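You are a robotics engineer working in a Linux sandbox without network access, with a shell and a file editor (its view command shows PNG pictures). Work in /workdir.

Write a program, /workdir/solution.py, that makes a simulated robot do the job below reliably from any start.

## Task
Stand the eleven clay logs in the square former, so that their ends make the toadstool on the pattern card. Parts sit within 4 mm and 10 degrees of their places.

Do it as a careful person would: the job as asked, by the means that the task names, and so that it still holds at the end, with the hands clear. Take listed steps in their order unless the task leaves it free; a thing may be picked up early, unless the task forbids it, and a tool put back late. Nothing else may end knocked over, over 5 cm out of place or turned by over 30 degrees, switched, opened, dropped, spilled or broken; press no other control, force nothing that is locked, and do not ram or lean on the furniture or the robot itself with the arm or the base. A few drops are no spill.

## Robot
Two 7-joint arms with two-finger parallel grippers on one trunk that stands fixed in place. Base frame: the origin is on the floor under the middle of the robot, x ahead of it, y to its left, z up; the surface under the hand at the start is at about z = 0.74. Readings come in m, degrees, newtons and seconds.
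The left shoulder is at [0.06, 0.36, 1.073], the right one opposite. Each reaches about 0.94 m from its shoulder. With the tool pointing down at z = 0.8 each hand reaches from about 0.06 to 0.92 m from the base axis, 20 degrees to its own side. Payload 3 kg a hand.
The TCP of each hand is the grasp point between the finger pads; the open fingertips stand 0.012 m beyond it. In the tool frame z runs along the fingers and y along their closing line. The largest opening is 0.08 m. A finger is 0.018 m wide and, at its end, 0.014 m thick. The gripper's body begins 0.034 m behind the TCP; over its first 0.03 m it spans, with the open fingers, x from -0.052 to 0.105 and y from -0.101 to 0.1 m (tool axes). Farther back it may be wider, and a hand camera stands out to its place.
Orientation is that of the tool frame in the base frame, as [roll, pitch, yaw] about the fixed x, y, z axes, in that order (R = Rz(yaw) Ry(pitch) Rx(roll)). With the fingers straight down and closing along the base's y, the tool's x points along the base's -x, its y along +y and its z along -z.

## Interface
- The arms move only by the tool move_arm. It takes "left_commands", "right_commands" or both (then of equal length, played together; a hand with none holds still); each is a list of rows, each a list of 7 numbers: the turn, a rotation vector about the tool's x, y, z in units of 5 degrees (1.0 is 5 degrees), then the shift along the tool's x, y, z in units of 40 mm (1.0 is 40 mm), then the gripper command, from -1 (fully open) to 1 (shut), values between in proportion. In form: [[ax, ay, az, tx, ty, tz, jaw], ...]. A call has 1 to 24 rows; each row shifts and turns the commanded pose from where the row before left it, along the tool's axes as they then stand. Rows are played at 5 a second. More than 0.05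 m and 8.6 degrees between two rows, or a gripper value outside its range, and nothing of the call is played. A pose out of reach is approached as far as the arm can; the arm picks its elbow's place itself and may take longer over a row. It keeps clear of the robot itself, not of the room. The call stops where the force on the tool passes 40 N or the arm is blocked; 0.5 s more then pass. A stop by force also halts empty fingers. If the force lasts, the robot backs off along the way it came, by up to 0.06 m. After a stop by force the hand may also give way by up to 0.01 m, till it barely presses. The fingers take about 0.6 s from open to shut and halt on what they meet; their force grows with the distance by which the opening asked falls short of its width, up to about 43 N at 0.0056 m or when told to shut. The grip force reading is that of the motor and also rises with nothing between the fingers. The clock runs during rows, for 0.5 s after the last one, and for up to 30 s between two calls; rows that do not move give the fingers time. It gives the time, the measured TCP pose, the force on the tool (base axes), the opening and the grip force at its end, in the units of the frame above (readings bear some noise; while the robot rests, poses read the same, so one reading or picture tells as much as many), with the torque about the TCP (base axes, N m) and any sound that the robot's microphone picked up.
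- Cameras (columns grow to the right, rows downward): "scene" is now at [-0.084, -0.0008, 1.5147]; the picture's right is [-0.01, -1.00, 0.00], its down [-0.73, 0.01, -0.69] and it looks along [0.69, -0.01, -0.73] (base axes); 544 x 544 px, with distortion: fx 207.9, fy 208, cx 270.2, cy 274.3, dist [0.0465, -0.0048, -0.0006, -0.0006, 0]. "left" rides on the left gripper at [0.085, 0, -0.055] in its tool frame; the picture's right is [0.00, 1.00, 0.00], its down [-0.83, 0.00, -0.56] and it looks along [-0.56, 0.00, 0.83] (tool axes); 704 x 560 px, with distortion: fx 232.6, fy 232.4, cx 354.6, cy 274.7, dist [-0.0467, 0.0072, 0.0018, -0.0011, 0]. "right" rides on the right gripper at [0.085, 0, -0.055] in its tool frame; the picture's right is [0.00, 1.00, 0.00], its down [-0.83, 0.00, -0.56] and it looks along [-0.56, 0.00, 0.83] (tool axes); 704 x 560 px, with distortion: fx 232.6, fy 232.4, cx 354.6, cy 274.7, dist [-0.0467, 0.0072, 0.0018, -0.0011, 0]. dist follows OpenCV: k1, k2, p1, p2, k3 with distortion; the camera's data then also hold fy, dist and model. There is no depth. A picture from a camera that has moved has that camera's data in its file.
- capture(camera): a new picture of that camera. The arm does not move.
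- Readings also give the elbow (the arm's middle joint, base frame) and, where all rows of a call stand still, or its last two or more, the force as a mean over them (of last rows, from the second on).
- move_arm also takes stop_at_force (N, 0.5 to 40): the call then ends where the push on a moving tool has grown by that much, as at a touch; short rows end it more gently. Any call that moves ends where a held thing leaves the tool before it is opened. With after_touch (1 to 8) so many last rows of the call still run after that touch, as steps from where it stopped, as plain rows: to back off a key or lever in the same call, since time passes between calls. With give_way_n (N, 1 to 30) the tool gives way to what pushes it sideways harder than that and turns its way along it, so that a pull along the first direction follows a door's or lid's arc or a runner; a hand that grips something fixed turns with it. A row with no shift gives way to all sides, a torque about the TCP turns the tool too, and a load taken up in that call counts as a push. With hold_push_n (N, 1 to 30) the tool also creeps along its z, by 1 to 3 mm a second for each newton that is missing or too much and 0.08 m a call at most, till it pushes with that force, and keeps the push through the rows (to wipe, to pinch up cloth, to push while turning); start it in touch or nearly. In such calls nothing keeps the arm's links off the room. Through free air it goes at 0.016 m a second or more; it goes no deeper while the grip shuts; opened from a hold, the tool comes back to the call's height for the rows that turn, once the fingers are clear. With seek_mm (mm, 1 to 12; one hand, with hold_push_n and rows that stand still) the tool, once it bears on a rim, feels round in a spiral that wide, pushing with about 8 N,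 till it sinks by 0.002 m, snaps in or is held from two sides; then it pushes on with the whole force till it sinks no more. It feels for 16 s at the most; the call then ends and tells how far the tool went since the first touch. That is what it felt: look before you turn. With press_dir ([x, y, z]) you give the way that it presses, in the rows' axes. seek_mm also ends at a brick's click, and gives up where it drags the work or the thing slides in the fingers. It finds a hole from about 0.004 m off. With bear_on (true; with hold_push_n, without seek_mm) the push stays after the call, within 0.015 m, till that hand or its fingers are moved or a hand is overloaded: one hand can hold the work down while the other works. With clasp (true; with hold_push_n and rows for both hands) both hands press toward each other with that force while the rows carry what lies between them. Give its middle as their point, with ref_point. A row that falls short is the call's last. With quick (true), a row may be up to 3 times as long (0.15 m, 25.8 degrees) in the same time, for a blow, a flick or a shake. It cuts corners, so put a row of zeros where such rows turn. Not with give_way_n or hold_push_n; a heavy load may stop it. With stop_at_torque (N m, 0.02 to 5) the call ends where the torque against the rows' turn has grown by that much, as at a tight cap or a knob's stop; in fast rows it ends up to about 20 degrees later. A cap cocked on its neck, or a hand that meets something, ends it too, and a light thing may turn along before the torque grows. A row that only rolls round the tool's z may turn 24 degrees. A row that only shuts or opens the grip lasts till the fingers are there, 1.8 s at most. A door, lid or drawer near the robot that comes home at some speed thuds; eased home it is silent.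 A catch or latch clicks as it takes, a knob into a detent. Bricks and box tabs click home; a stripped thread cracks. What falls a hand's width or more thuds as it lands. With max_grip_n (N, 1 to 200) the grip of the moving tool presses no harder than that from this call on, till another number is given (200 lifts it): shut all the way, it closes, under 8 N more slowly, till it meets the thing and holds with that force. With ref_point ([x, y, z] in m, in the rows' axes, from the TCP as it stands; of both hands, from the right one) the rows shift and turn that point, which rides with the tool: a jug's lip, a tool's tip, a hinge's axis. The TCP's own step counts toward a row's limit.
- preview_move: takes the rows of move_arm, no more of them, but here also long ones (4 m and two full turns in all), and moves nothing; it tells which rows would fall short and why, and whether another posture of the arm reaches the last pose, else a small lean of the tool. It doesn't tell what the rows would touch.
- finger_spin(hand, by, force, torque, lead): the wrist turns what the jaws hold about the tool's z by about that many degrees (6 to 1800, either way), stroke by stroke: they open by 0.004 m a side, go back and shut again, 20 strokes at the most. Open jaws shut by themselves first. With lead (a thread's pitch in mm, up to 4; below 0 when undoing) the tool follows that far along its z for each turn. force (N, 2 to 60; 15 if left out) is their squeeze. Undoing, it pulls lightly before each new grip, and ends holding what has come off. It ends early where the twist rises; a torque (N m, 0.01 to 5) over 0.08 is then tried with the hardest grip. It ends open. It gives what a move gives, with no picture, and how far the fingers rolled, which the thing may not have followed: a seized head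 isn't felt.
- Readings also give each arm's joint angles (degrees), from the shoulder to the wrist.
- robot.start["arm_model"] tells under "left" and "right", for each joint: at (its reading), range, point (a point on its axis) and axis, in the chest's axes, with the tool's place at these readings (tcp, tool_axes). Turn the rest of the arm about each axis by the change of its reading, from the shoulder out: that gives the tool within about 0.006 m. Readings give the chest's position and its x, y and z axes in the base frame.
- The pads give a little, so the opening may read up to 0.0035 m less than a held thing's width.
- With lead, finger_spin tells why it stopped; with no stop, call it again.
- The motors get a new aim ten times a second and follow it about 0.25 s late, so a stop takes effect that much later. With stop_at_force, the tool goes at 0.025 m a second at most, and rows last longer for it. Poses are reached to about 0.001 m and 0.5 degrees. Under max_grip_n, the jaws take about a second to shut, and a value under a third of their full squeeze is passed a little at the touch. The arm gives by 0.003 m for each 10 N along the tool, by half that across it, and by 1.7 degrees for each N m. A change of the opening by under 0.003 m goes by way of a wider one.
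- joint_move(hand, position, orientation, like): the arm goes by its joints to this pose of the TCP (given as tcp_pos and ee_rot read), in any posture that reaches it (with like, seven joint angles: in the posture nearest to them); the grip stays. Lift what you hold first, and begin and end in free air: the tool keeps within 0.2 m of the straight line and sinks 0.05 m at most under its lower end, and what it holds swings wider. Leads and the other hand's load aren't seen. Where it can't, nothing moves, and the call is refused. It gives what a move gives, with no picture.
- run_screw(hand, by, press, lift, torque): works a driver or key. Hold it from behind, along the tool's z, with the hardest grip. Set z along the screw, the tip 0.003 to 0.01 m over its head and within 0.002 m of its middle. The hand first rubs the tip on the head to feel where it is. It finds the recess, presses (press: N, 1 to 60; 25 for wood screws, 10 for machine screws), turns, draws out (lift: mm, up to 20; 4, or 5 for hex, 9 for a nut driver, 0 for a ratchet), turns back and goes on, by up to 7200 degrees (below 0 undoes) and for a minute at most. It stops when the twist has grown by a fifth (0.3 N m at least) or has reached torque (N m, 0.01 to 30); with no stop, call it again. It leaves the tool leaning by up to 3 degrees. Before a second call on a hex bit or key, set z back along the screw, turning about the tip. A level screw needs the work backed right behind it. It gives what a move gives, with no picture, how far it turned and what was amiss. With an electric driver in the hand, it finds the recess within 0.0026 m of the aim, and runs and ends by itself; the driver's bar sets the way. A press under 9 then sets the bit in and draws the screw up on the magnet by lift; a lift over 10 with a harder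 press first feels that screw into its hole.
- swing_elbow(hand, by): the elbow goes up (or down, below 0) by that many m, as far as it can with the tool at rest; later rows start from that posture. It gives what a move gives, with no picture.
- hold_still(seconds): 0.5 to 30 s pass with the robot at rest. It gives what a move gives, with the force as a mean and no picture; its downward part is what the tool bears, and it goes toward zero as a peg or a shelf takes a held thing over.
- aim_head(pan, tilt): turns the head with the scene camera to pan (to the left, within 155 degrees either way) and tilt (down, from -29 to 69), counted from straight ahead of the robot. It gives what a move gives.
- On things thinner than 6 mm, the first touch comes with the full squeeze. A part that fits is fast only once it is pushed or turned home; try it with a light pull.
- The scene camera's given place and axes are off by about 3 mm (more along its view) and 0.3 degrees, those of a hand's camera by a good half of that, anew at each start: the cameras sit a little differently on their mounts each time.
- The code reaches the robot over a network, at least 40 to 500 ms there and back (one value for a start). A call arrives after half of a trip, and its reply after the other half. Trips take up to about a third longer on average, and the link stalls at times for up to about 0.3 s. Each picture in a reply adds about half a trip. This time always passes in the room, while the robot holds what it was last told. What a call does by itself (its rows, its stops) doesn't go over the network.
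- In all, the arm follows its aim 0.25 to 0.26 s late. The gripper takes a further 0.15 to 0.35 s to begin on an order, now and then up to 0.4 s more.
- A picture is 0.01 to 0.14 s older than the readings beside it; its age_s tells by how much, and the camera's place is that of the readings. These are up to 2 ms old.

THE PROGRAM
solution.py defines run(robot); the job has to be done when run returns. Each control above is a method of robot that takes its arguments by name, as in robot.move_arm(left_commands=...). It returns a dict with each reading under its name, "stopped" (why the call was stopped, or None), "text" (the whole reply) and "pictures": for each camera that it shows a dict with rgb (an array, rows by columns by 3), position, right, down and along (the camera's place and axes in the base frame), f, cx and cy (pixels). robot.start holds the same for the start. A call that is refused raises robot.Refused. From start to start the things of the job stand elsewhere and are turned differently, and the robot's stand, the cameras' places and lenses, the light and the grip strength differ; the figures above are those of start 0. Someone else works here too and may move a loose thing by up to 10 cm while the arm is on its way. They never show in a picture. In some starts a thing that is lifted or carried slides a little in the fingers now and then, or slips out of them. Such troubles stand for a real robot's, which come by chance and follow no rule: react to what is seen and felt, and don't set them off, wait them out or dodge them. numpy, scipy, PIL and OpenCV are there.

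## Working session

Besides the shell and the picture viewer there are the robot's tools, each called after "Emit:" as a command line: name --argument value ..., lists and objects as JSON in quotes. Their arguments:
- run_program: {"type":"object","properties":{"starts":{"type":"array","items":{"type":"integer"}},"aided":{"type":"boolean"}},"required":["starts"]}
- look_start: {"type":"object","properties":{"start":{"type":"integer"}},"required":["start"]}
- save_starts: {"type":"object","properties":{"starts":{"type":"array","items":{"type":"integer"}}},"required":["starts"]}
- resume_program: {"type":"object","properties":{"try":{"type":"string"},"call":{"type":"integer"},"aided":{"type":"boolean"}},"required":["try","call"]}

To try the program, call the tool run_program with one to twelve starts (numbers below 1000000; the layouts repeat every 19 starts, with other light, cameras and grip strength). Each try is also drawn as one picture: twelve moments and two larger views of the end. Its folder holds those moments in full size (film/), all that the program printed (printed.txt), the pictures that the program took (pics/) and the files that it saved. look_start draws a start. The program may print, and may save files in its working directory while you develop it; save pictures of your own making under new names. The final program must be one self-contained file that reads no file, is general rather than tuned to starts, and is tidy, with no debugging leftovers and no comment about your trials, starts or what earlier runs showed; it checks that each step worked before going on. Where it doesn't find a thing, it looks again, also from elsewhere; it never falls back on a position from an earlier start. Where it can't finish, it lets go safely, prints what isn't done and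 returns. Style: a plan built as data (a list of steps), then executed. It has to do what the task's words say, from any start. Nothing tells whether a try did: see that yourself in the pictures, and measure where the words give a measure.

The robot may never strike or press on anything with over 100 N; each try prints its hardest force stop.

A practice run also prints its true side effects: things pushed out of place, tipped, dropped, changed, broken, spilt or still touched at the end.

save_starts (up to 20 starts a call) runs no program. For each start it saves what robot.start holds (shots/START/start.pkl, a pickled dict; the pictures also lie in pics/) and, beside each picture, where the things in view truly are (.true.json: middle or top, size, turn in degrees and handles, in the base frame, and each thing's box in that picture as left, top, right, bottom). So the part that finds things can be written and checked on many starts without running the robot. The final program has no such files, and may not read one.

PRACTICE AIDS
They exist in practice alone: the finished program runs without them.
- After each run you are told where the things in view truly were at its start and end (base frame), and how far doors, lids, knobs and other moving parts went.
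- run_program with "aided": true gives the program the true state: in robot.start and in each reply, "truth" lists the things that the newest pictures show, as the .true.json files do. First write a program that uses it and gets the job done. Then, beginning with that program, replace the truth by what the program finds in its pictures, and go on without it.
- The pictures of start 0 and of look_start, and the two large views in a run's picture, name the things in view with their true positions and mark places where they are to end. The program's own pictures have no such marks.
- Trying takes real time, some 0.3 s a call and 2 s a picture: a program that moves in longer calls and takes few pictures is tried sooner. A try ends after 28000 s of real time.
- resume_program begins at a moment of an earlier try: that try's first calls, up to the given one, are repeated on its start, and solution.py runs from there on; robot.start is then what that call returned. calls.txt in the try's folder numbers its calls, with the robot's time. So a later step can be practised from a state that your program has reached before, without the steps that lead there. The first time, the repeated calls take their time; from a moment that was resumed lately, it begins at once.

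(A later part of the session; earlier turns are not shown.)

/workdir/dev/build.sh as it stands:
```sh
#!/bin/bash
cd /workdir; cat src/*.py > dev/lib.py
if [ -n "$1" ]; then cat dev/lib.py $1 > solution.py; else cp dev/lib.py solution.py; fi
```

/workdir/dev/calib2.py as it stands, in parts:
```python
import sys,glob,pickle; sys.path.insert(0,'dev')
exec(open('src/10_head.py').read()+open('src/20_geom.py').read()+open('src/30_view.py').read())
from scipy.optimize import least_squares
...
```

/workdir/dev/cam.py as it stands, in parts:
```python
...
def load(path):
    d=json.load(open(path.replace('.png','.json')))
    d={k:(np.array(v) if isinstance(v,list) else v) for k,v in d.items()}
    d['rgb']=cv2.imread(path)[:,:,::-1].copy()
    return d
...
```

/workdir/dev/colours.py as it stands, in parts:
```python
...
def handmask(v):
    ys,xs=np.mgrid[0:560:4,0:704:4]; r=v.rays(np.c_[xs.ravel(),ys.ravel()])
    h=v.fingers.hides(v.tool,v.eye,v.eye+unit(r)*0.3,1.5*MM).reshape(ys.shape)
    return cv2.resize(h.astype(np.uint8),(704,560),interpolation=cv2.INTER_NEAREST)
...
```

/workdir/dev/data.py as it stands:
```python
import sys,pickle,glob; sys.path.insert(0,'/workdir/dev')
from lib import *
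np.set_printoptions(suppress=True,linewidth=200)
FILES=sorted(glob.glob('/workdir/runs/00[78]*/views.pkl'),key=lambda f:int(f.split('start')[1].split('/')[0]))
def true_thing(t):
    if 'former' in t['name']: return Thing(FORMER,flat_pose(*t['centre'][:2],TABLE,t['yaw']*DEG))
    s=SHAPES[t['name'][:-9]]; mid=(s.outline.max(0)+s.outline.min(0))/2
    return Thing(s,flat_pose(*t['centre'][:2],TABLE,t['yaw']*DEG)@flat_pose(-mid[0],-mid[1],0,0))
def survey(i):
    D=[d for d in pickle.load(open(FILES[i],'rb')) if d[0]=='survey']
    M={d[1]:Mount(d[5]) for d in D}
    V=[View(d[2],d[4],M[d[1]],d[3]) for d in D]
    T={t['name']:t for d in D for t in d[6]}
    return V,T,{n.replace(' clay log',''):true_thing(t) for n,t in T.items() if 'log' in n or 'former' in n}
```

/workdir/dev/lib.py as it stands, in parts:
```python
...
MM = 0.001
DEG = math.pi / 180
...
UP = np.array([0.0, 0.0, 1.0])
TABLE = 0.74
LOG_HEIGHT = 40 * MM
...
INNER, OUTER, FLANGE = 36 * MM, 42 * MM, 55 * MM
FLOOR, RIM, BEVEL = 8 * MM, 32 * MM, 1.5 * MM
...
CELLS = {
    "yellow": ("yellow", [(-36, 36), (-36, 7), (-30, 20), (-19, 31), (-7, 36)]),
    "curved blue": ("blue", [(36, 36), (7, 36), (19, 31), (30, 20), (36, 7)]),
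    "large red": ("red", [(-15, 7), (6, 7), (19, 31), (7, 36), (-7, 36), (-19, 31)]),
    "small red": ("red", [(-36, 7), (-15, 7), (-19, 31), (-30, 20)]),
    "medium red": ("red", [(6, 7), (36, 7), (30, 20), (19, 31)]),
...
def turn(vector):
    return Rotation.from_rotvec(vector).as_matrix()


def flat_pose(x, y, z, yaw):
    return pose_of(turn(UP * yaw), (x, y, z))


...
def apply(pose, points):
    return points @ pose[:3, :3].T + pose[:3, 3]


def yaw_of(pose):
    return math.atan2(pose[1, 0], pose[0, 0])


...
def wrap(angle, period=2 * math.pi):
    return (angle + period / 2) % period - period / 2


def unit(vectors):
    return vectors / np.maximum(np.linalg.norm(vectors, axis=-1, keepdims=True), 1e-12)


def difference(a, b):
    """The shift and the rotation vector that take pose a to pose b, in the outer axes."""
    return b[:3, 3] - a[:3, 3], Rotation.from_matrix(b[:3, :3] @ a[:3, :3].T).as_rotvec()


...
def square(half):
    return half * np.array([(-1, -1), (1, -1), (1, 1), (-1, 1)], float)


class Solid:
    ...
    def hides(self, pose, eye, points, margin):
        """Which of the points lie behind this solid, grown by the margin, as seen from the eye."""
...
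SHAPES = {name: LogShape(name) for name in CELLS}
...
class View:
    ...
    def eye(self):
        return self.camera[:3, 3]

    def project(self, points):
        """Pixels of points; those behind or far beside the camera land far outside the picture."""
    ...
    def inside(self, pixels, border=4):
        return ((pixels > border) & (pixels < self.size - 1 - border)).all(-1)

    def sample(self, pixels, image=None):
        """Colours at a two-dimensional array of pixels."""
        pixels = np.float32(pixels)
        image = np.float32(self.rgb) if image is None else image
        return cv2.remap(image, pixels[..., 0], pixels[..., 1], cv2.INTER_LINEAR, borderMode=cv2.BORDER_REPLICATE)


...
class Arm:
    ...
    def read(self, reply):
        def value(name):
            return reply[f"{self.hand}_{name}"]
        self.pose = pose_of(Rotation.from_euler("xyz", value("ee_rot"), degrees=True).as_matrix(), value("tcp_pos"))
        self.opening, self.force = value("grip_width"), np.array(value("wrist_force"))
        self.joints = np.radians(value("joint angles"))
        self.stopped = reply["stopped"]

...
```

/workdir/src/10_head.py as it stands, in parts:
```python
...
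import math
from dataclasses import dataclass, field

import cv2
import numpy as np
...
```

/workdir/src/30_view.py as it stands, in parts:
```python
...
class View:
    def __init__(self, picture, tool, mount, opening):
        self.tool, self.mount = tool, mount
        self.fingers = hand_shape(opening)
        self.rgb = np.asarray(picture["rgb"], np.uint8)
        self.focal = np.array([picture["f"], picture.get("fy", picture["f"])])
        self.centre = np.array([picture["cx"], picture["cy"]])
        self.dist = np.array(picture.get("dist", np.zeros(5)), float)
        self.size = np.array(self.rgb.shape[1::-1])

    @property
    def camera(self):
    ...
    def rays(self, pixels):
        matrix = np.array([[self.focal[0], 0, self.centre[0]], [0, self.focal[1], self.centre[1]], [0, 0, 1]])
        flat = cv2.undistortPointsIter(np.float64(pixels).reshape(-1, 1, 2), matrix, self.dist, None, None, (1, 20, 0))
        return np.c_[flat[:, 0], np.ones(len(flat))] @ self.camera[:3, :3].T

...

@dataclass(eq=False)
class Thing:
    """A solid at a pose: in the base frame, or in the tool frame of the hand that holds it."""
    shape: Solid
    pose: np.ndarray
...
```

```bash
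cd /workdir; python3 - <<'E'
import sys,json; sys.path.insert(0,'dev')
from data import *
C={}
for i in range(19):
    V,T,G=survey(i)
    print(i,[(n[:9],t['centre'][:2],t['yaw']) for n,t in T.items() if 'card' in n or 'block' in n])
# rectify the card
from PIL import Image
out=[]
for i in (5,10):
    V,T,G=survey(i); t=T['pattern card']
    P=flat_pose(*t['centre'][:2],TABLE,(t['yaw']+90)*DEG)@flat_pose(-0.0965,0,0,0)
    for v in V[1],V[2],V[4]:
        u,w=np.meshgrid(np.arange(250,-250,-1)*MM,np.arange(330,-30,-1)*MM)
        pts=apply(P,np.stack([w*0.5,u,w*0.866],-1))
        out.append(np.uint8(v.sample(v.project(pts))))
Image.fromarray(np.vstack([np.hstack(out[:3]),np.hstack(out[3:])])).save('v/cardr.png')
s=pickle.load(open('shots/4/start.pkl','rb')); Image.fromarray(s['pictures']['scene']['rgb'][130:380,120:420]).resize((1200,1000),Image.BICUBIC).save('v/sc4.png')
E
```

```text
0 [('drilled p', [0.672, -0.385], -90.0)]
1 [('drilled p', [0.672, -0.385], -90.0)]
2 []
3 [('drilled p', [0.672, -0.335], -90.0), ('pattern c', [0.926, 0.012], -89.0)]
4 []
5 [('drilled p', [0.722, -0.335], -90.0), ('pattern c', [0.976, 0.045], -90.0)]
6 []
7 [('drilled p', [0.722, -0.285], -90.0), ('pattern c', [0.975, 0.118], -91.0)]
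8 [('drilled p', [0.672, -0.335], -90.0), ('pattern c', [0.926, 0.045], -90.0)]
9 [('drilled p', [0.672, -0.385], -90.0)]
10 [('drilled p', [0.672, -0.385], -90.0), ('pattern c', [0.902, 0.056], -93.0)]
11 [('drilled p', [0.722, -0.335], -90.0), ('pattern c', [0.971, 0.029], -92.0)]
12 []
13 []
14 []
15 []
16 []
17 []
18 []
```

View /workdir/v/cardr.png

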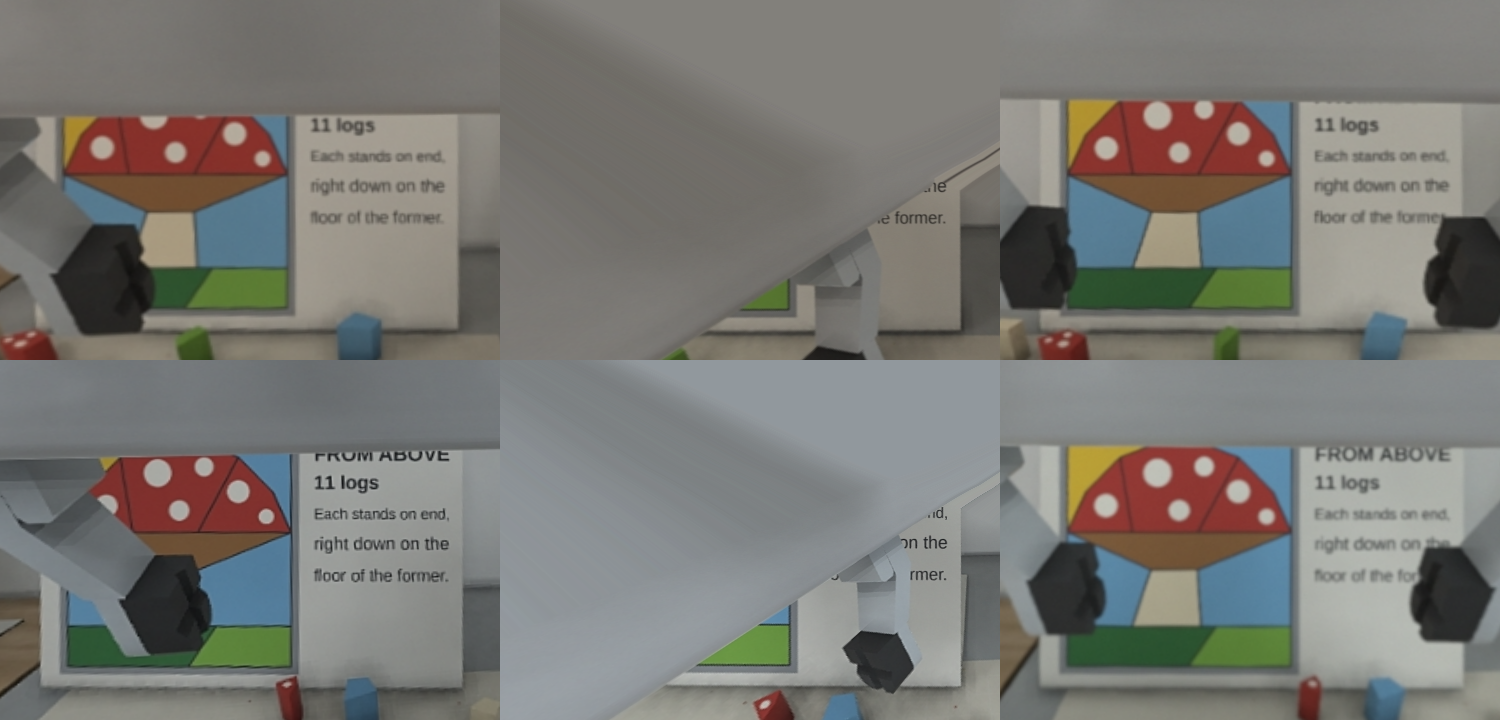

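View /workdir/v/sc4.png

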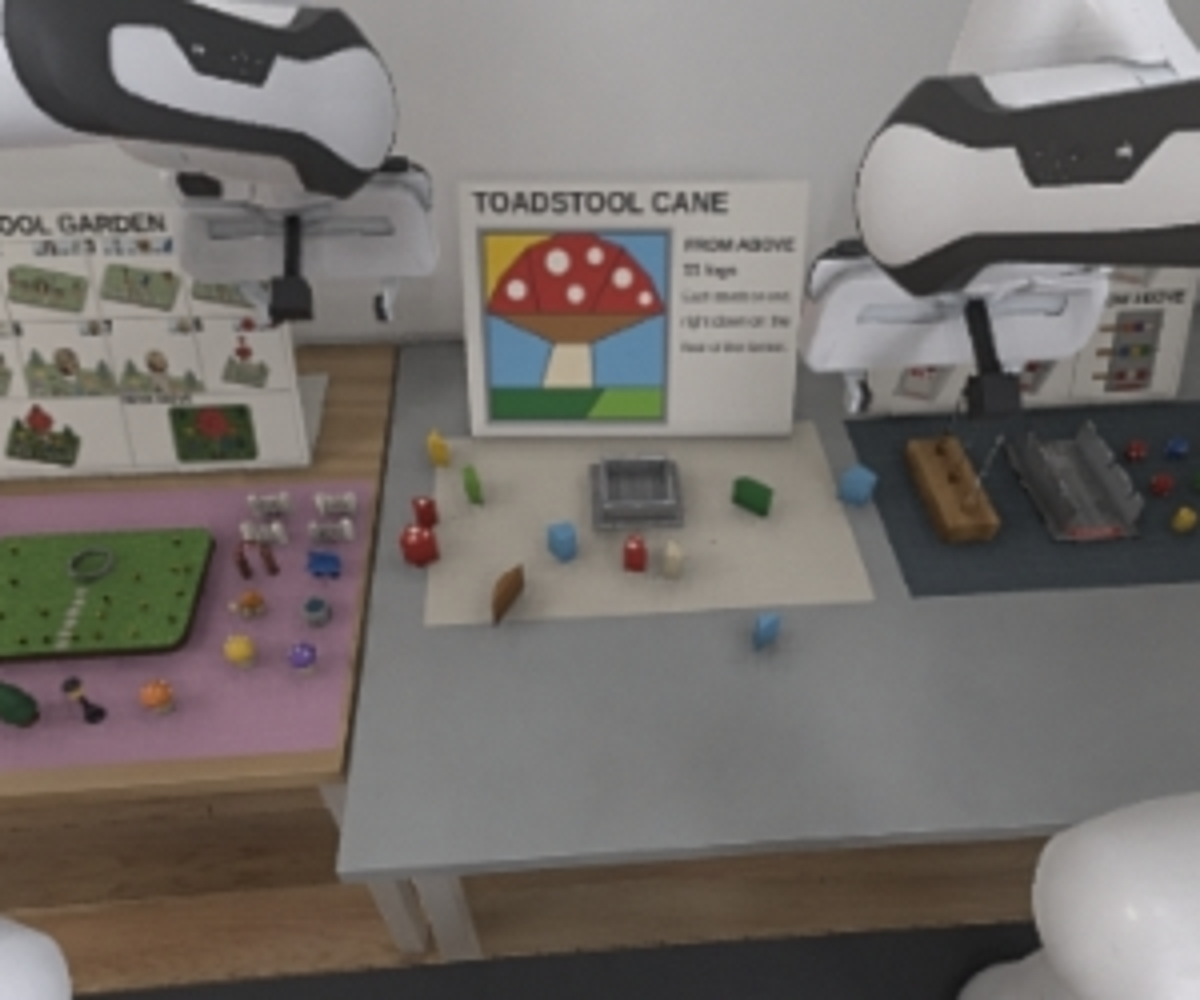

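```bash
cd /workdir; python3 - <<'E'
import sys; sys.path.insert(0,'dev')
from data import *
from colours import *
for i in (0,1,3,5,7,8,11):
    V,T,G=survey(i); t=T['drilled pin block']; out=[]
    for v in V[:3]:
        L=np.log(cv2.GaussianBlur(np.float32(v.rgb),(0,0),0.8)+3); palm=np.median(L[480:550,100:600].reshape(-1,3),0)
        P=np.array(t['centre'])+np.c_[np.random.uniform(-.07,.07,300),np.random.uniform(-.025,.025,300),np.full(300,.014)]
        px=v.project(P); px=np.int32(px[v.inside(px)]); px=px[handmask(v)[px[:,1],px[:,0]]==0]
        if len(px)>20:
            c=L[px[:,1],px[:,0]]-palm; out.append((len(px),np.round(np.median(np.c_[c[:,0]-c[:,1],c[:,2]-c[:,1],c.mean(1)],0),2).tolist()))
    print(i,out)
E
```

```text
0 [(219, [0.25999999046325684, -0.4099999964237213, -0.9800000190734863]), (300, [0.27000001072883606, -0.3799999952316284, -0.6399999856948853]), (224, [0.25999999046325684, -0.38999998569488525, -0.7599999904632568])]
1 [(228, [0.25999999046325684, -0.4000000059604645, -0.9599999785423279]), (300, [0.27000001072883606, -0.38999998569488525, -0.699999988079071]), (215, [0.27000001072883606, -0.4000000059604645, -0.7900000214576721])]
3 [(298, [0.25, -0.38999998569488525, -0.949999988079071]), (300, [0.25999999046325684, -0.4000000059604645, -0.6600000262260437]), (300, [0.25999999046325684, -0.4000000059604645, -0.6800000071525574])]
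5 [(300, [0.23999999463558197, -0.4000000059604645, -0.9900000095367432]), (300, [0.25999999046325684, -0.38999998569488525, -0.7200000286102295]), (300, [0.27000001072883606, -0.4099999964237213, -0.75])]
7 [(300, [0.25, -0.4000000059604645, -0.9800000190734863]), (300, [0.25999999046325684, -0.3799999952316284, -0.6499999761581421]), (300, [0.25, -0.3799999952316284, -0.6000000238418579])]
8 [(296, [0.25, -0.4000000059604645, -0.8999999761581421]), (300, [0.25999999046325684, -0.3799999952316284, -0.5899999737739563]), (300, [0.25999999046325684, -0.38999998569488525, -0.6399999856948853])]
11 [(300, [0.25, -0.4000000059604645, -0.9100000262260437]), (300, [0.27000001072883606, -0.4000000059604645, -0.6399999856948853]), (300, [0.27000001072883606, -0.4099999964237213, -0.6800000071525574])]
```

```bash
cd /workdir; python3 - <<'E'
import re
p='src/10_head.py'; s=open(p).read()
s=s.replace("from dataclasses import dataclass, field\n","from dataclasses import dataclass, field\nfrom functools import cached_property\n")
s+='''
# Colours as log(red / green) and log(blue / green), with the white of the palm as zero, and how far they may stray.
TINTS = {
    "yellow": (0.19, -1.06, 0.25), "blue": (-0.35, 0.17, 0.10), "red": (0.90, -0.11, 0.35),
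    "brown": (0.32, -0.40, 0.11), "cream": (0.065, -0.185, 0.055), "dark green": (-0.53, -0.50, 0.17),
    "light green": (-0.30, -0.79, 0.18), "wood": (0.26, -0.39, 0.09), "grey": (0.0, -0.01, 0.055),
}
'''
open(p,'w').write(s)
p='src/30_view.py'; s=open(p).read()
s=s.replace('''        self.size = np.array(self.rgb.shape[1::-1])
''','''        self.size = np.array(self.rgb.shape[1::-1])
        self.maps = {}
''')
s=s.replace('''

@dataclass(eq=False)
class Thing:''','''
    @cached_property
    def clear(self):
        """1 where the hand does not hide the room."""
        grid = np.stack(np.meshgrid(*(np.arange(1.5, length, 4) for length in self.size)), -1)
        hidden = self.fingers.hides(self.tool, self.eye, self.eye + 0.3 * unit(self.rays(grid)), 1.5 * MM)
        return cv2.resize(np.float32(~hidden).reshape(grid.shape[:2]), self.rgb.shape[1::-1])

    @cached_property
    def levels(self):
        """Logarithms of red, green and blue, as shares of the white of the palm."""
        levels = np.log(cv2.GaussianBlur(np.float32(self.rgb), (0, 0), 0.8) + 3)
        width, height = self.size
        return levels - np.median(levels[height * 7 // 8:, width // 6:-width // 6].reshape(-1, 3), axis=0)

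    def shows(self, colour):
        """How well each pixel matches the colour, from 0 to 1. Grey counts where it has edges."""
        if colour not in self.maps:
            red, green, blue = np.moveaxis(self.levels, 2, 0)
            redness, blueness, spread = TINTS[colour]
            match = np.exp(-(((red - green - redness) ** 2 + (blue - green - blueness) ** 2) / spread ** 2) ** 2)
            if colour == "red":
                match = np.maximum(match, ndimage.binary_fill_holes(match > 0.3))
            if colour == "grey":
                slope = np.hypot(*np.gradient(green))
                match = cv2.GaussianBlur(match * (slope / 0.03).clip(0, 1), (0, 0), 1.5)
            self.maps[colour] = np.float32(match)
        return self.maps[colour]


@dataclass(eq=False)
class Thing:''')
open(p,'w').write(s)
E
dev/build.sh; python3 - <<'E'
import sys; sys.path.insert(0,'dev')
from data import *
from PIL import Image
col={'grey':(160,160,160),'yellow':(240,220,0),'blue':(0,100,255),'red':(255,0,0),'brown':(160,80,20),'cream':(255,0,255),'dark green':(0,120,0),'light green':(0,255,0)}
ims=[]
for i,k in ((4,0),(4,1),(4,4),(3,1),(14,1),(14,2)):
    v=survey(i)[0][k]
    im=sum(v.shows(c)[...,None]*np.array(q) for c,q in col.items())*v.clear[...,None]+(1-v.clear[...,None])*40
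    ims.append(np.uint8(im.clip(0,255))[:460])
Image.fromarray(np.vstack([np.hstack(ims[:3]),np.hstack(ims[3:])])).save('v/cls.png')
E
```

```text
(no output)
```

View /workdir/v/cls.png

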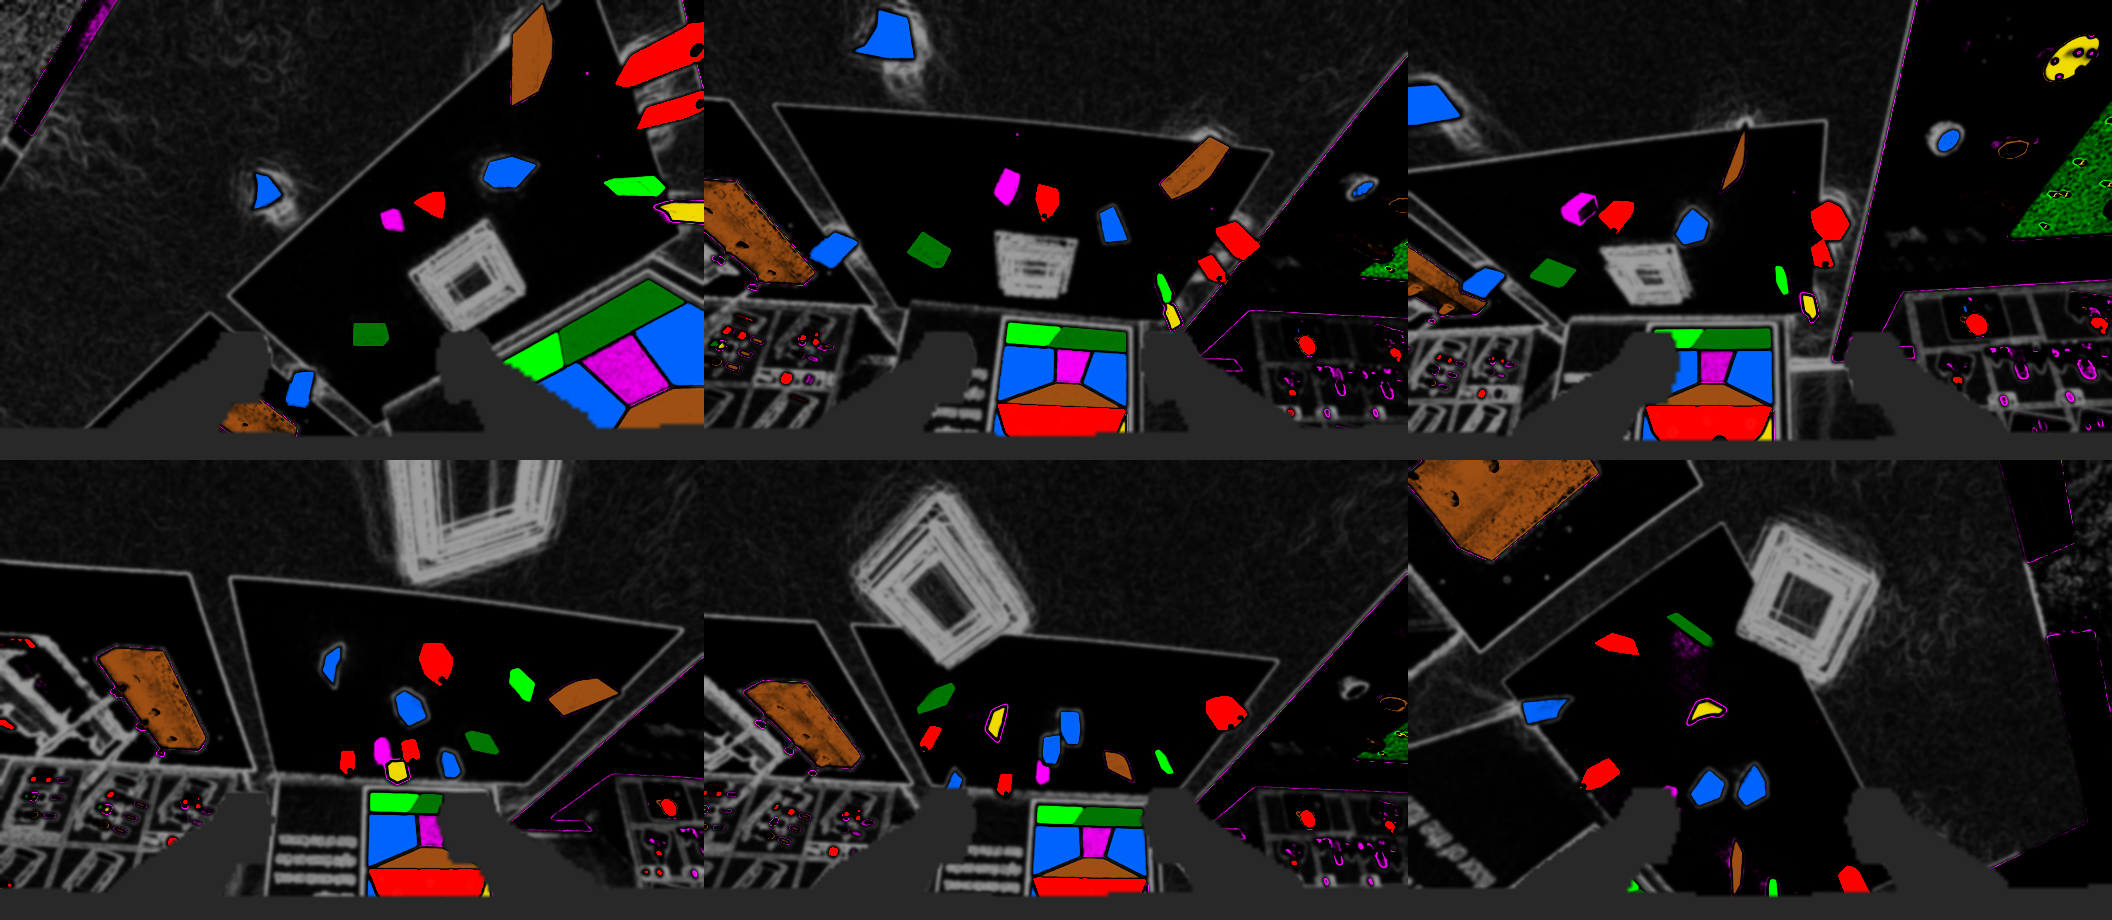

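```bash
cd /workdir; cat > src/40_find.py <<'E'


# ---------------------------------------------------------------- searching the table

LEVEL = 4 * MM
CARD_LEAN, CARD_SCALE, CARD_MIDDLE = 30 * DEG, 3.11, (0.071, 0.134)
BLOCK = (0.075, 0.030, 0.028)
WORKSPACE = np.array([(0.25, -0.6), (1.1, 0.55)])


def band(polygon, nearest, farthest, spacing):
    """Grid points at a distance inside the polygon's edge (below 0: outside it)."""
    low, high = polygon.min(0) + min(nearest, 0), polygon.max(0) - min(nearest, 0)
    grid = itertools.product(*(np.arange(a, b, spacing) for a, b in zip(low, high)))
    contour = np.float32(polygon / MM)
    return np.array([point for point in grid
                     if nearest <= cv2.pointPolygonTest(contour, np.divide(point, MM), True) * MM <= farthest])


def stacked(points, *heights):
    return np.array([(x, y, z) for z in heights for x, y in points])


def probes(colour, points, weight=1.0):
    """Points where a colour should show, or with a weight below 0 should not."""
    return [(colour, point, weight / len(points)) for point in points]


def log_probes(shape, rest):
    inside = stacked(band(shape.outline, 0.7 * MM, 3 * MM, 2.5 * MM), LEVEL, LOG_HEIGHT / 2, LOG_HEIGHT - LEVEL)
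    shadow = cv2.convexHull(np.float32(apply(rest, shape.corners)[:, :2]))[:, 0]
    top = apply(rest, shape.corners)[:, 2].max()
    outside = stacked(band(shadow, -7 * MM, -3 * MM, 4.5 * MM), LEVEL, top - LEVEL)
    return probes(shape.colour, apply(rest, inside)) + probes(shape.colour, outside, -0.7)


def former_probes():
    inside = np.vstack([stacked(band(square(OUTER), 0, 6 * MM, 6 * MM), RIM),
                        stacked(band(square(FLANGE), 0, 7 * MM, 7 * MM), FLOOR)])
    return probes("grey", inside) + probes("grey", stacked(band(square(FLANGE), -18 * MM, -8 * MM, 10 * MM), 0), -0.7)


def block_probes():
    top = square(1) * BLOCK[:2]
    return (probes("wood", stacked(band(top, 2 * MM, 12 * MM, 10 * MM), BLOCK[2]))
            + probes("wood", stacked(band(top, -18 * MM, -8 * MM, 10 * MM), BLOCK[2]), -1.0))


def card_probes():
    """The lower part of the printed toadstool. The card's frame is at its foot, x pointing away behind it."""
    found = []
    for name in ("dark green", "light green", "small blue", "cream", "large blue"):
        across, up = CARD_SCALE * band(np.array(CELLS[name][1]) * MM, 0.5 * MM, 3 * MM, 3.2 * MM).T
        up = up + CARD_MIDDLE[1]
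        points = np.c_[up * math.sin(CARD_LEAN), CARD_MIDDLE[0] - across, up * math.cos(CARD_LEAN)]
        found += probes(CELLS[name][0], points, 0.2)
    return found


class Evidence:
    """How strongly the views agree on each colour, on level grids over a patch of the table."""

    def __init__(self, views, corners, step):
        self.views, self.step = views, step
        self.grid = np.stack(np.meshgrid(*(np.arange(a, b, step) for a, b in zip(*corners)), indexing="ij"), -1)
        self.sights, self.layers = {}, {}

    def layer(self, colour, level):
        if level not in self.sights:
            points = np.dstack([self.grid, np.full(self.grid.shape[:2], TABLE + level * LEVEL)])
            self.sights[level] = [(pixels, view.inside(pixels) * view.sample(pixels, view.clear))
                                  for view in self.views for pixels in [np.float32(view.project(points))]]
        if (colour, level) not in self.layers:
            sights = list(zip(self.views, self.sights[level]))
            agreed = sum(view.sample(pixels, view.shows(colour)) * seen for view, (pixels, seen) in sights)
            self.layers[colour, level] = np.float32((agreed + 0.03) / (sum(seen for _, (_, seen) in sights) + 0.1))
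        return self.layers[colour, level]

    def match(self, marks, yaw):
        total, rotation = np.zeros(self.grid.shape[:2], np.float32), turn(UP * yaw)
        for colour, point, weight in marks:
            cells = np.round(rotation[:2] @ point / self.step).astype(int).clip(1 - np.array(total.shape), None)
            here = tuple(slice(max(-cell, 0), max(size - max(cell, 0), 0)) for cell, size in zip(cells, total.shape))
            there = tuple(slice(max(cell, 0), size + min(cell, 0)) for cell, size in zip(cells, total.shape))
            total[here] += np.float32(weight) * self.layer(colour, round(point[2] / LEVEL))[there]
        return total

    def search(self, marks, yaws, places=1, turns=1, allowed=None):
        """The best matches as (score, pose): at so many places, each with so many different turns."""
        scores = np.array([self.match(marks, yaw) for yaw in yaws])
        if allowed:
            scores[:, ~allowed(self.grid)] = -1
        found, near = [], math.ceil(8 * MM / self.step)
        for _ in range(places):
            i, j = np.unravel_index(scores.max(0).argmax(), scores.shape[1:])
            rows, columns = slice(max(i - near, 0), i + near + 1), slice(max(j - near, 0), j + near + 1)
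            patch = scores[:, rows, columns]
            best = patch.max((1, 2))
            peaks = np.flatnonzero((best >= np.roll(best, 1)) & (best >= np.roll(best, -1)))
            for k in peaks[np.argsort(-best[peaks])][:turns]:
                x, y = self.grid[rows, columns].reshape(-1, 2)[patch[k].argmax()]
                found.append((float(best[k]), flat_pose(x, y, TABLE, yaws[k])))
            scores[:, max(i - 2 * near, 0):i + 2 * near, max(j - 2 * near, 0):j + 2 * near] = -1
        return found
E
dev/build.sh; cat > dev/e1.py <<'E'
import sys,time; sys.path.insert(0,'dev')
from data import *
def err(a,b,per=360): s,r=difference(a,b); return round(np.linalg.norm(s)*1e3),round(wrap(r[2]/DEG,per))
for i in range(int(sys.argv[1]),19,2):
    V,T,G=survey(i); t0=time.time()
    E=Evidence(V,WORKSPACE,4*MM)
    c=E.search(card_probes(),np.radians(np.arange(-12,13,2)),2)
    b=E.search(block_probes(),np.radians(np.arange(0,180,10)),2)
    f=E.search(former_probes(),np.radians(np.arange(0,90,7.5)),2,allowed=lambda g:(g-c[0][1][:2,3])@c[0][1][:2,0]<-0.03)
    print(i,'card',[round(s,2) for s,_ in c],np.round(c[0][1][:2,3],3),round(yaw_of(c[0][1])/DEG),'block',[round(s,2) for s,_ in b],np.round(b[0][1][:2,3],3),round(yaw_of(b[0][1])/DEG),'former',[round(s,2) for s,_ in f],err(f[0][1],G['square cane former'].pose,90),round(time.time()-t0,1),end=' ')
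    E=Evidence(V,WORKSPACE,2.5*MM); out=[]
    for n,s in SHAPES.items():
        r=E.search(log_probes(s,np.eye(4)),np.radians(np.arange(0,360,15)),4,3,allowed=lambda g:(g-c[0][1][:2,3])@c[0][1][:2,0]<0)
        e=[err(p,G[n].pose) for _,p in r]; ok=[k for k,(a,b) in enumerate(e) if a<7 and abs(b)<25]
        out.append((ok[0],round(r[ok[0]][0],2)) if ok else (n,'NONE',e))
    print(*out,round(time.time()-t0,1),flush=True)
E
export OMP_NUM_THREADS=1; python3 dev/e1.py 0 > /tmp/a & python3 dev/e1.py 1 > /tmp/b; wait; cat /tmp/a /tmp/b | sort -n
```

```text
0 card [0.87, 0.75] [ 0.802 -0.052] 0 block [0.86, 0.64] [ 0.666 -0.376] 0 former [0.59, 0.46] (8, -5) 3.1 (0, 0.77) (0, 0.76) (0, 0.76) (2, 0.72) ('medium red', 'NONE', [(178, -12), (178, 108), (181, -72), (288, 48), (288, 168), (290, -147), (3, 123), (6, -117), (5, -42), (299, -132), (303, -102), (303, 153)]) (0, 0.56) ('small blue', 'NONE', [(395, -130), (393, 65), (393, 5), (216, -145), (217, 125), (217, 65), (22, -85), (21, -10), (21, 95), (381, 50), (381, -115), (383, -85)]) (2, 0.69) (0, 0.7) (0, 0.73) (0, 0.71) 16.4
1 card [0.88, 0.78] [ 0.826 -0.004] 0 block [0.83, 0.59] [ 0.666 -0.38 ] 0 former [0.59, 0.42] (4, 2) 3.4 (0, 0.71) (3, 0.71) (0, 0.73) (1, 0.67) (5, 0.68) (0, 0.54) (3, 0.73) ('cream', 'NONE', [(3, 85), (3, -110), (3, 175), (388, -110), (385, -125), (385, 40), (812, 160), (811, -50), (809, -5), (739, 40), (740, -125), (732, -50)]) (2, 0.68) (1, 0.62) (0, 0.7) 16.2
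2 card [0.87, 0.76] [ 0.83  -0.076] 0 block [0.65, 0.57] [ 0.666 -0.428] 0 former [0.56, 0.44] (3, -2) 2.3 (0, 0.75) (0, 0.7) (0, 0.78) (0, 0.8) (3, 0.71) (0, 0.69) (3, 0.72) (2, 0.68) (0, 0.7) (0, 0.68) (0, 0.74) 13.3
3 card [0.86, 0.78] [0.83  0.012] 4 block [0.86, 0.62] [ 0.666 -0.324] 0 former [0.43, 0.37] (12, 0) 2.0 (0, 0.69) (0, 0.68) (0, 0.71) (0, 0.67) ('medium red', 'NONE', [(208, -116), (202, 109), (211, -26), (4, -26), (4, -56), (2, 109), (102, 124), (102, -146), (101, -11), (214, 19), (214, -56), (208, 169)]) (0, 0.52) (3, 0.67) (1, 0.57) (0, 0.65) (0, 0.62) (1, 0.69) 13.1
4 card [0.89, 0.82] [ 0.806 -0.104] -6 block [0.49, 0.44] [ 0.67  -0.444] 170 former [0.63, 0.46] (4, -2) 3.1 (0, 0.75) (3, 0.73) (0, 0.8) (4, 0.75) (0, 0.75) (0, 0.66) (3, 0.74) ('cream', 'NONE', [(2, 66), (2, -99), (2, 96), (687, -24), (690, 141), (692, 171), (470, 141), (472, -24), (465, 51), (557, -9), (557, 51), (557, -39)]) (0, 0.75) (1, 0.63) (0, 0.75) 15.7
5 card [0.83, 0.72] [0.874 0.048] 0 block [0.84, 0.71] [ 0.71  -0.328] 0 former [0.67, 0.51] (3, 0) 3.1 (0, 0.78) (0, 0.77) (0, 0.7) (1, 0.73) (0, 0.69) (0, 0.57) (3, 0.73) ('cream', 'NONE', [(3, 128), (5, -37), (28, -22), (28, 143), (30, 38), (20, -22), (20, 143), (21, -112), (611, -82), (612, -97), (611, 68)]) (0, 0.65) (1, 0.64) (0, 0.75) 15.5
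6 card [0.84, 0.77] [ 0.882 -0.056] 4 block [0.66, 0.54] [ 0.71  -0.428] 0 former [0.6, 0.45] (3, 1) 3.0 (0, 0.75) (0, 0.76) (0, 0.7) (0, 0.81) (3, 0.74) (0, 0.63) (3, 0.74) (0, 0.84) (1, 0.7) (1, 0.7) (1, 0.73) 17.2
7 card [0.79, 0.7] [0.874 0.124] -2 block [0.87, 0.75] [ 0.71  -0.276] 0 former [0.66, 0.48] (1, -2) 3.0 (0, 0.75) (0, 0.74) (0, 0.7) (0, 0.75) (3, 0.72) (0, 0.64) (4, 0.71) ('cream', 'NONE', [(2, -126), (2, 69), (2, -96), (503, -126), (503, 39), (505, 69), (686, 159), (685, -51), (683, -21), (339, -111), (336, -81), (335, 54)]) (3, 0.67) (1, 0.61) (1, 0.72) 17.1
8 card [0.84, 0.71] [0.83  0.048] 0 block [0.85, 0.62] [ 0.666 -0.328] 0 former [0.65, 0.44] (3, -1) 2.7 (0, 0.78) (0, 0.78) (0, 0.73) ('small red', 'NONE', [(1, -109), (2, 101), (4, -79), (462, 176), (459, 41), (461, -64), (278, -49), (274, 56), (276, -169), (274, 131), (274, -124), (274, 26)]) (7, 0.69) (0, 0.57) (3, 0.73) (0, 0.7) (0, 0.69) (1, 0.58) (0, 0.66) 14.6
9 card [0.88, 0.76] [0.826 0.   ] 0 block [0.79, 0.56] [ 0.666 -0.376] 0 former [0.59, 0.45] (4, -1) 3.0 (0, 0.75) (0, 0.72) (0, 0.76) (1, 0.72) (3, 0.68) (0, 0.56) (4, 0.73) (0, 0.73) (0, 0.72) (0, 0.61) (0, 0.72) 15.2
10 card [0.85, 0.78] [0.798 0.068] -8 block [0.78, 0.57] [ 0.666 -0.38 ] 0 former [0.7, 0.49] (1, -4) 2.9 (0, 0.66) (0, 0.72) (0, 0.76) (0, 0.76) (3, 0.69) (0, 0.6) (0, 0.74) (0, 0.81) ('large blue', 'NONE', [(222, -146), (222, 34), (218, -26), (228, -56), (228, 19), (230, 139), (243, 154), (247, 79), (241, -116), (219, -116), (211, -86), (219, 169)]) (0, 0.54) (0, 0.67) 15.3
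11 card [0.82, 0.72] [0.87 0.04] -6 block [0.82, 0.65] [ 0.718 -0.332] 0 former [0.63, 0.44] (2, 1) 3.1 (0, 0.66) (0, 0.75) (1, 0.67) (3, 0.7) (1, 0.67) (0, 0.62) (0, 0.74) (1, 0.69) (0, 0.69) (1, 0.58) (0, 0.69) 15.7
12 card [0.86, 0.79] [ 0.826 -0.148] -6 block [0.49, 0.4] [ 0.67  -0.452] 170 former [0.66, 0.48] (1, -2) 2.8 (0, 0.64) (6, 0.65) (0, 0.72) (3, 0.73) (4, 0.66) (0, 0.55) ('small blue', 'NONE', [(344, 158), (347, -22), (349, 23), (2, 113), (1, -157), (1, -97), (362, -22), (362, 158), (360, -142), (236, 23), (235, -67), (233, -172)]) (2, 0.66) (1, 0.62) (1, 0.57) (0, 0.66) 14.7
13 card [0.87, 0.79] [ 0.818 -0.156] 4 block [0.58, 0.45] [ 0.666 -0.444] 170 former [0.6, 0.47] (3, -4) 2.8 (0, 0.77) (0, 0.77) (0, 0.77) (1, 0.76) (3, 0.74) (0, 0.48) (0, 0.76) (0, 0.81) (0, 0.7) (0, 0.66) (1, 0.73) 14.7
14 card [0.87, 0.79] [ 0.878 -0.056] 2 block [0.66, 0.53] [ 0.71  -0.428] 0 former [0.54, 0.4] (5, 5) 2.6 (0, 0.8) (0, 0.73) (0, 0.74) (4, 0.71) (0, 0.75) (0, 0.65) (4, 0.67) ('cream', 'NONE', [(2, 67), (3, -143), (20, -113), (19, -158), (20, 67), (770, -38), (767, 112), (769, 142), (513, -128), (514, 22), (511, 67)]) (0, 0.69) (0, 0.62) (0, 0.74) 15.0
15 card [0.81, 0.75] [0.93  0.012] -2 block [0.73, 0.58] [ 0.762 -0.384] 0 former [0.59, 0.45] (5, 3) 3.0 (0, 0.76) (0, 0.76) (0, 0.69) (0, 0.75) (5, 0.64) (0, 0.67) (0, 0.77) (1, 0.74) (0, 0.67) (0, 0.66) (0, 0.71) 16.6
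16 card [0.84, 0.75] [ 0.886 -0.072] 4 block [0.54, 0.53] [ 0.71  -0.464] 0 former [0.58, 0.46] (7, 0) 3.3 (0, 0.73) (0, 0.73) (0, 0.75) (4, 0.7) (0, 0.75) (0, 0.65) (3, 0.71) (2, 0.62) (0, 0.72) (1, 0.63) (0, 0.73) 16.2
17 card [0.85, 0.77] [ 0.866 -0.06 ] -2 block [0.58, 0.5] [ 0.714 -0.432] 0 former [0.54, 0.4] (3, -4) 3.2 (0, 0.69) (0, 0.73) (0, 0.7) ('small red', 'NONE', [(2, 85), (3, 115), (1, -125), (380, 175), (381, -65), (384, 55), (162, 85), (159, 130), (160, -35), (156, -95), (156, 115), (154, -50)]) (4, 0.68) (0, 0.56) ('small blue', 'NONE', [(1, -124), (1, 101), (1, 56), (311, 116), (311, 146), (313, -64), (111, 86), (111, 56), (113, 176), (20, -109), (20, 26), (20, -4)]) ('cream', 'NONE', [(2, 176), (3, -139), (2, 26), (206, -124), (199, 41), (206, 131), (593, -139), (595, 26), (596, 56), (218, 41), (218, -109), (221, -169)]) (3, 0.64) (0, 0.64) (1, 0.68) 16.3
18 card [0.87, 0.84] [ 0.866 -0.132] 0 block [0.72, 0.6] [ 0.71  -0.428] 0 former [0.54, 0.43] (1, 5) 2.9 (0, 0.71) (0, 0.76) (0, 0.74) (4, 0.72) (1, 0.72) (0, 0.66) (0, 0.73) ('cream', 'NONE', [(5, 25), (4, -140), (5, 115), (17, 40), (17, -155), (22, -65), (27, 25), (27, -140), (27, -65), (650, -35), (645, 130), (658, 25)]) (0, 0.7) (0, 0.65) (0, 0.74) 15.2
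```

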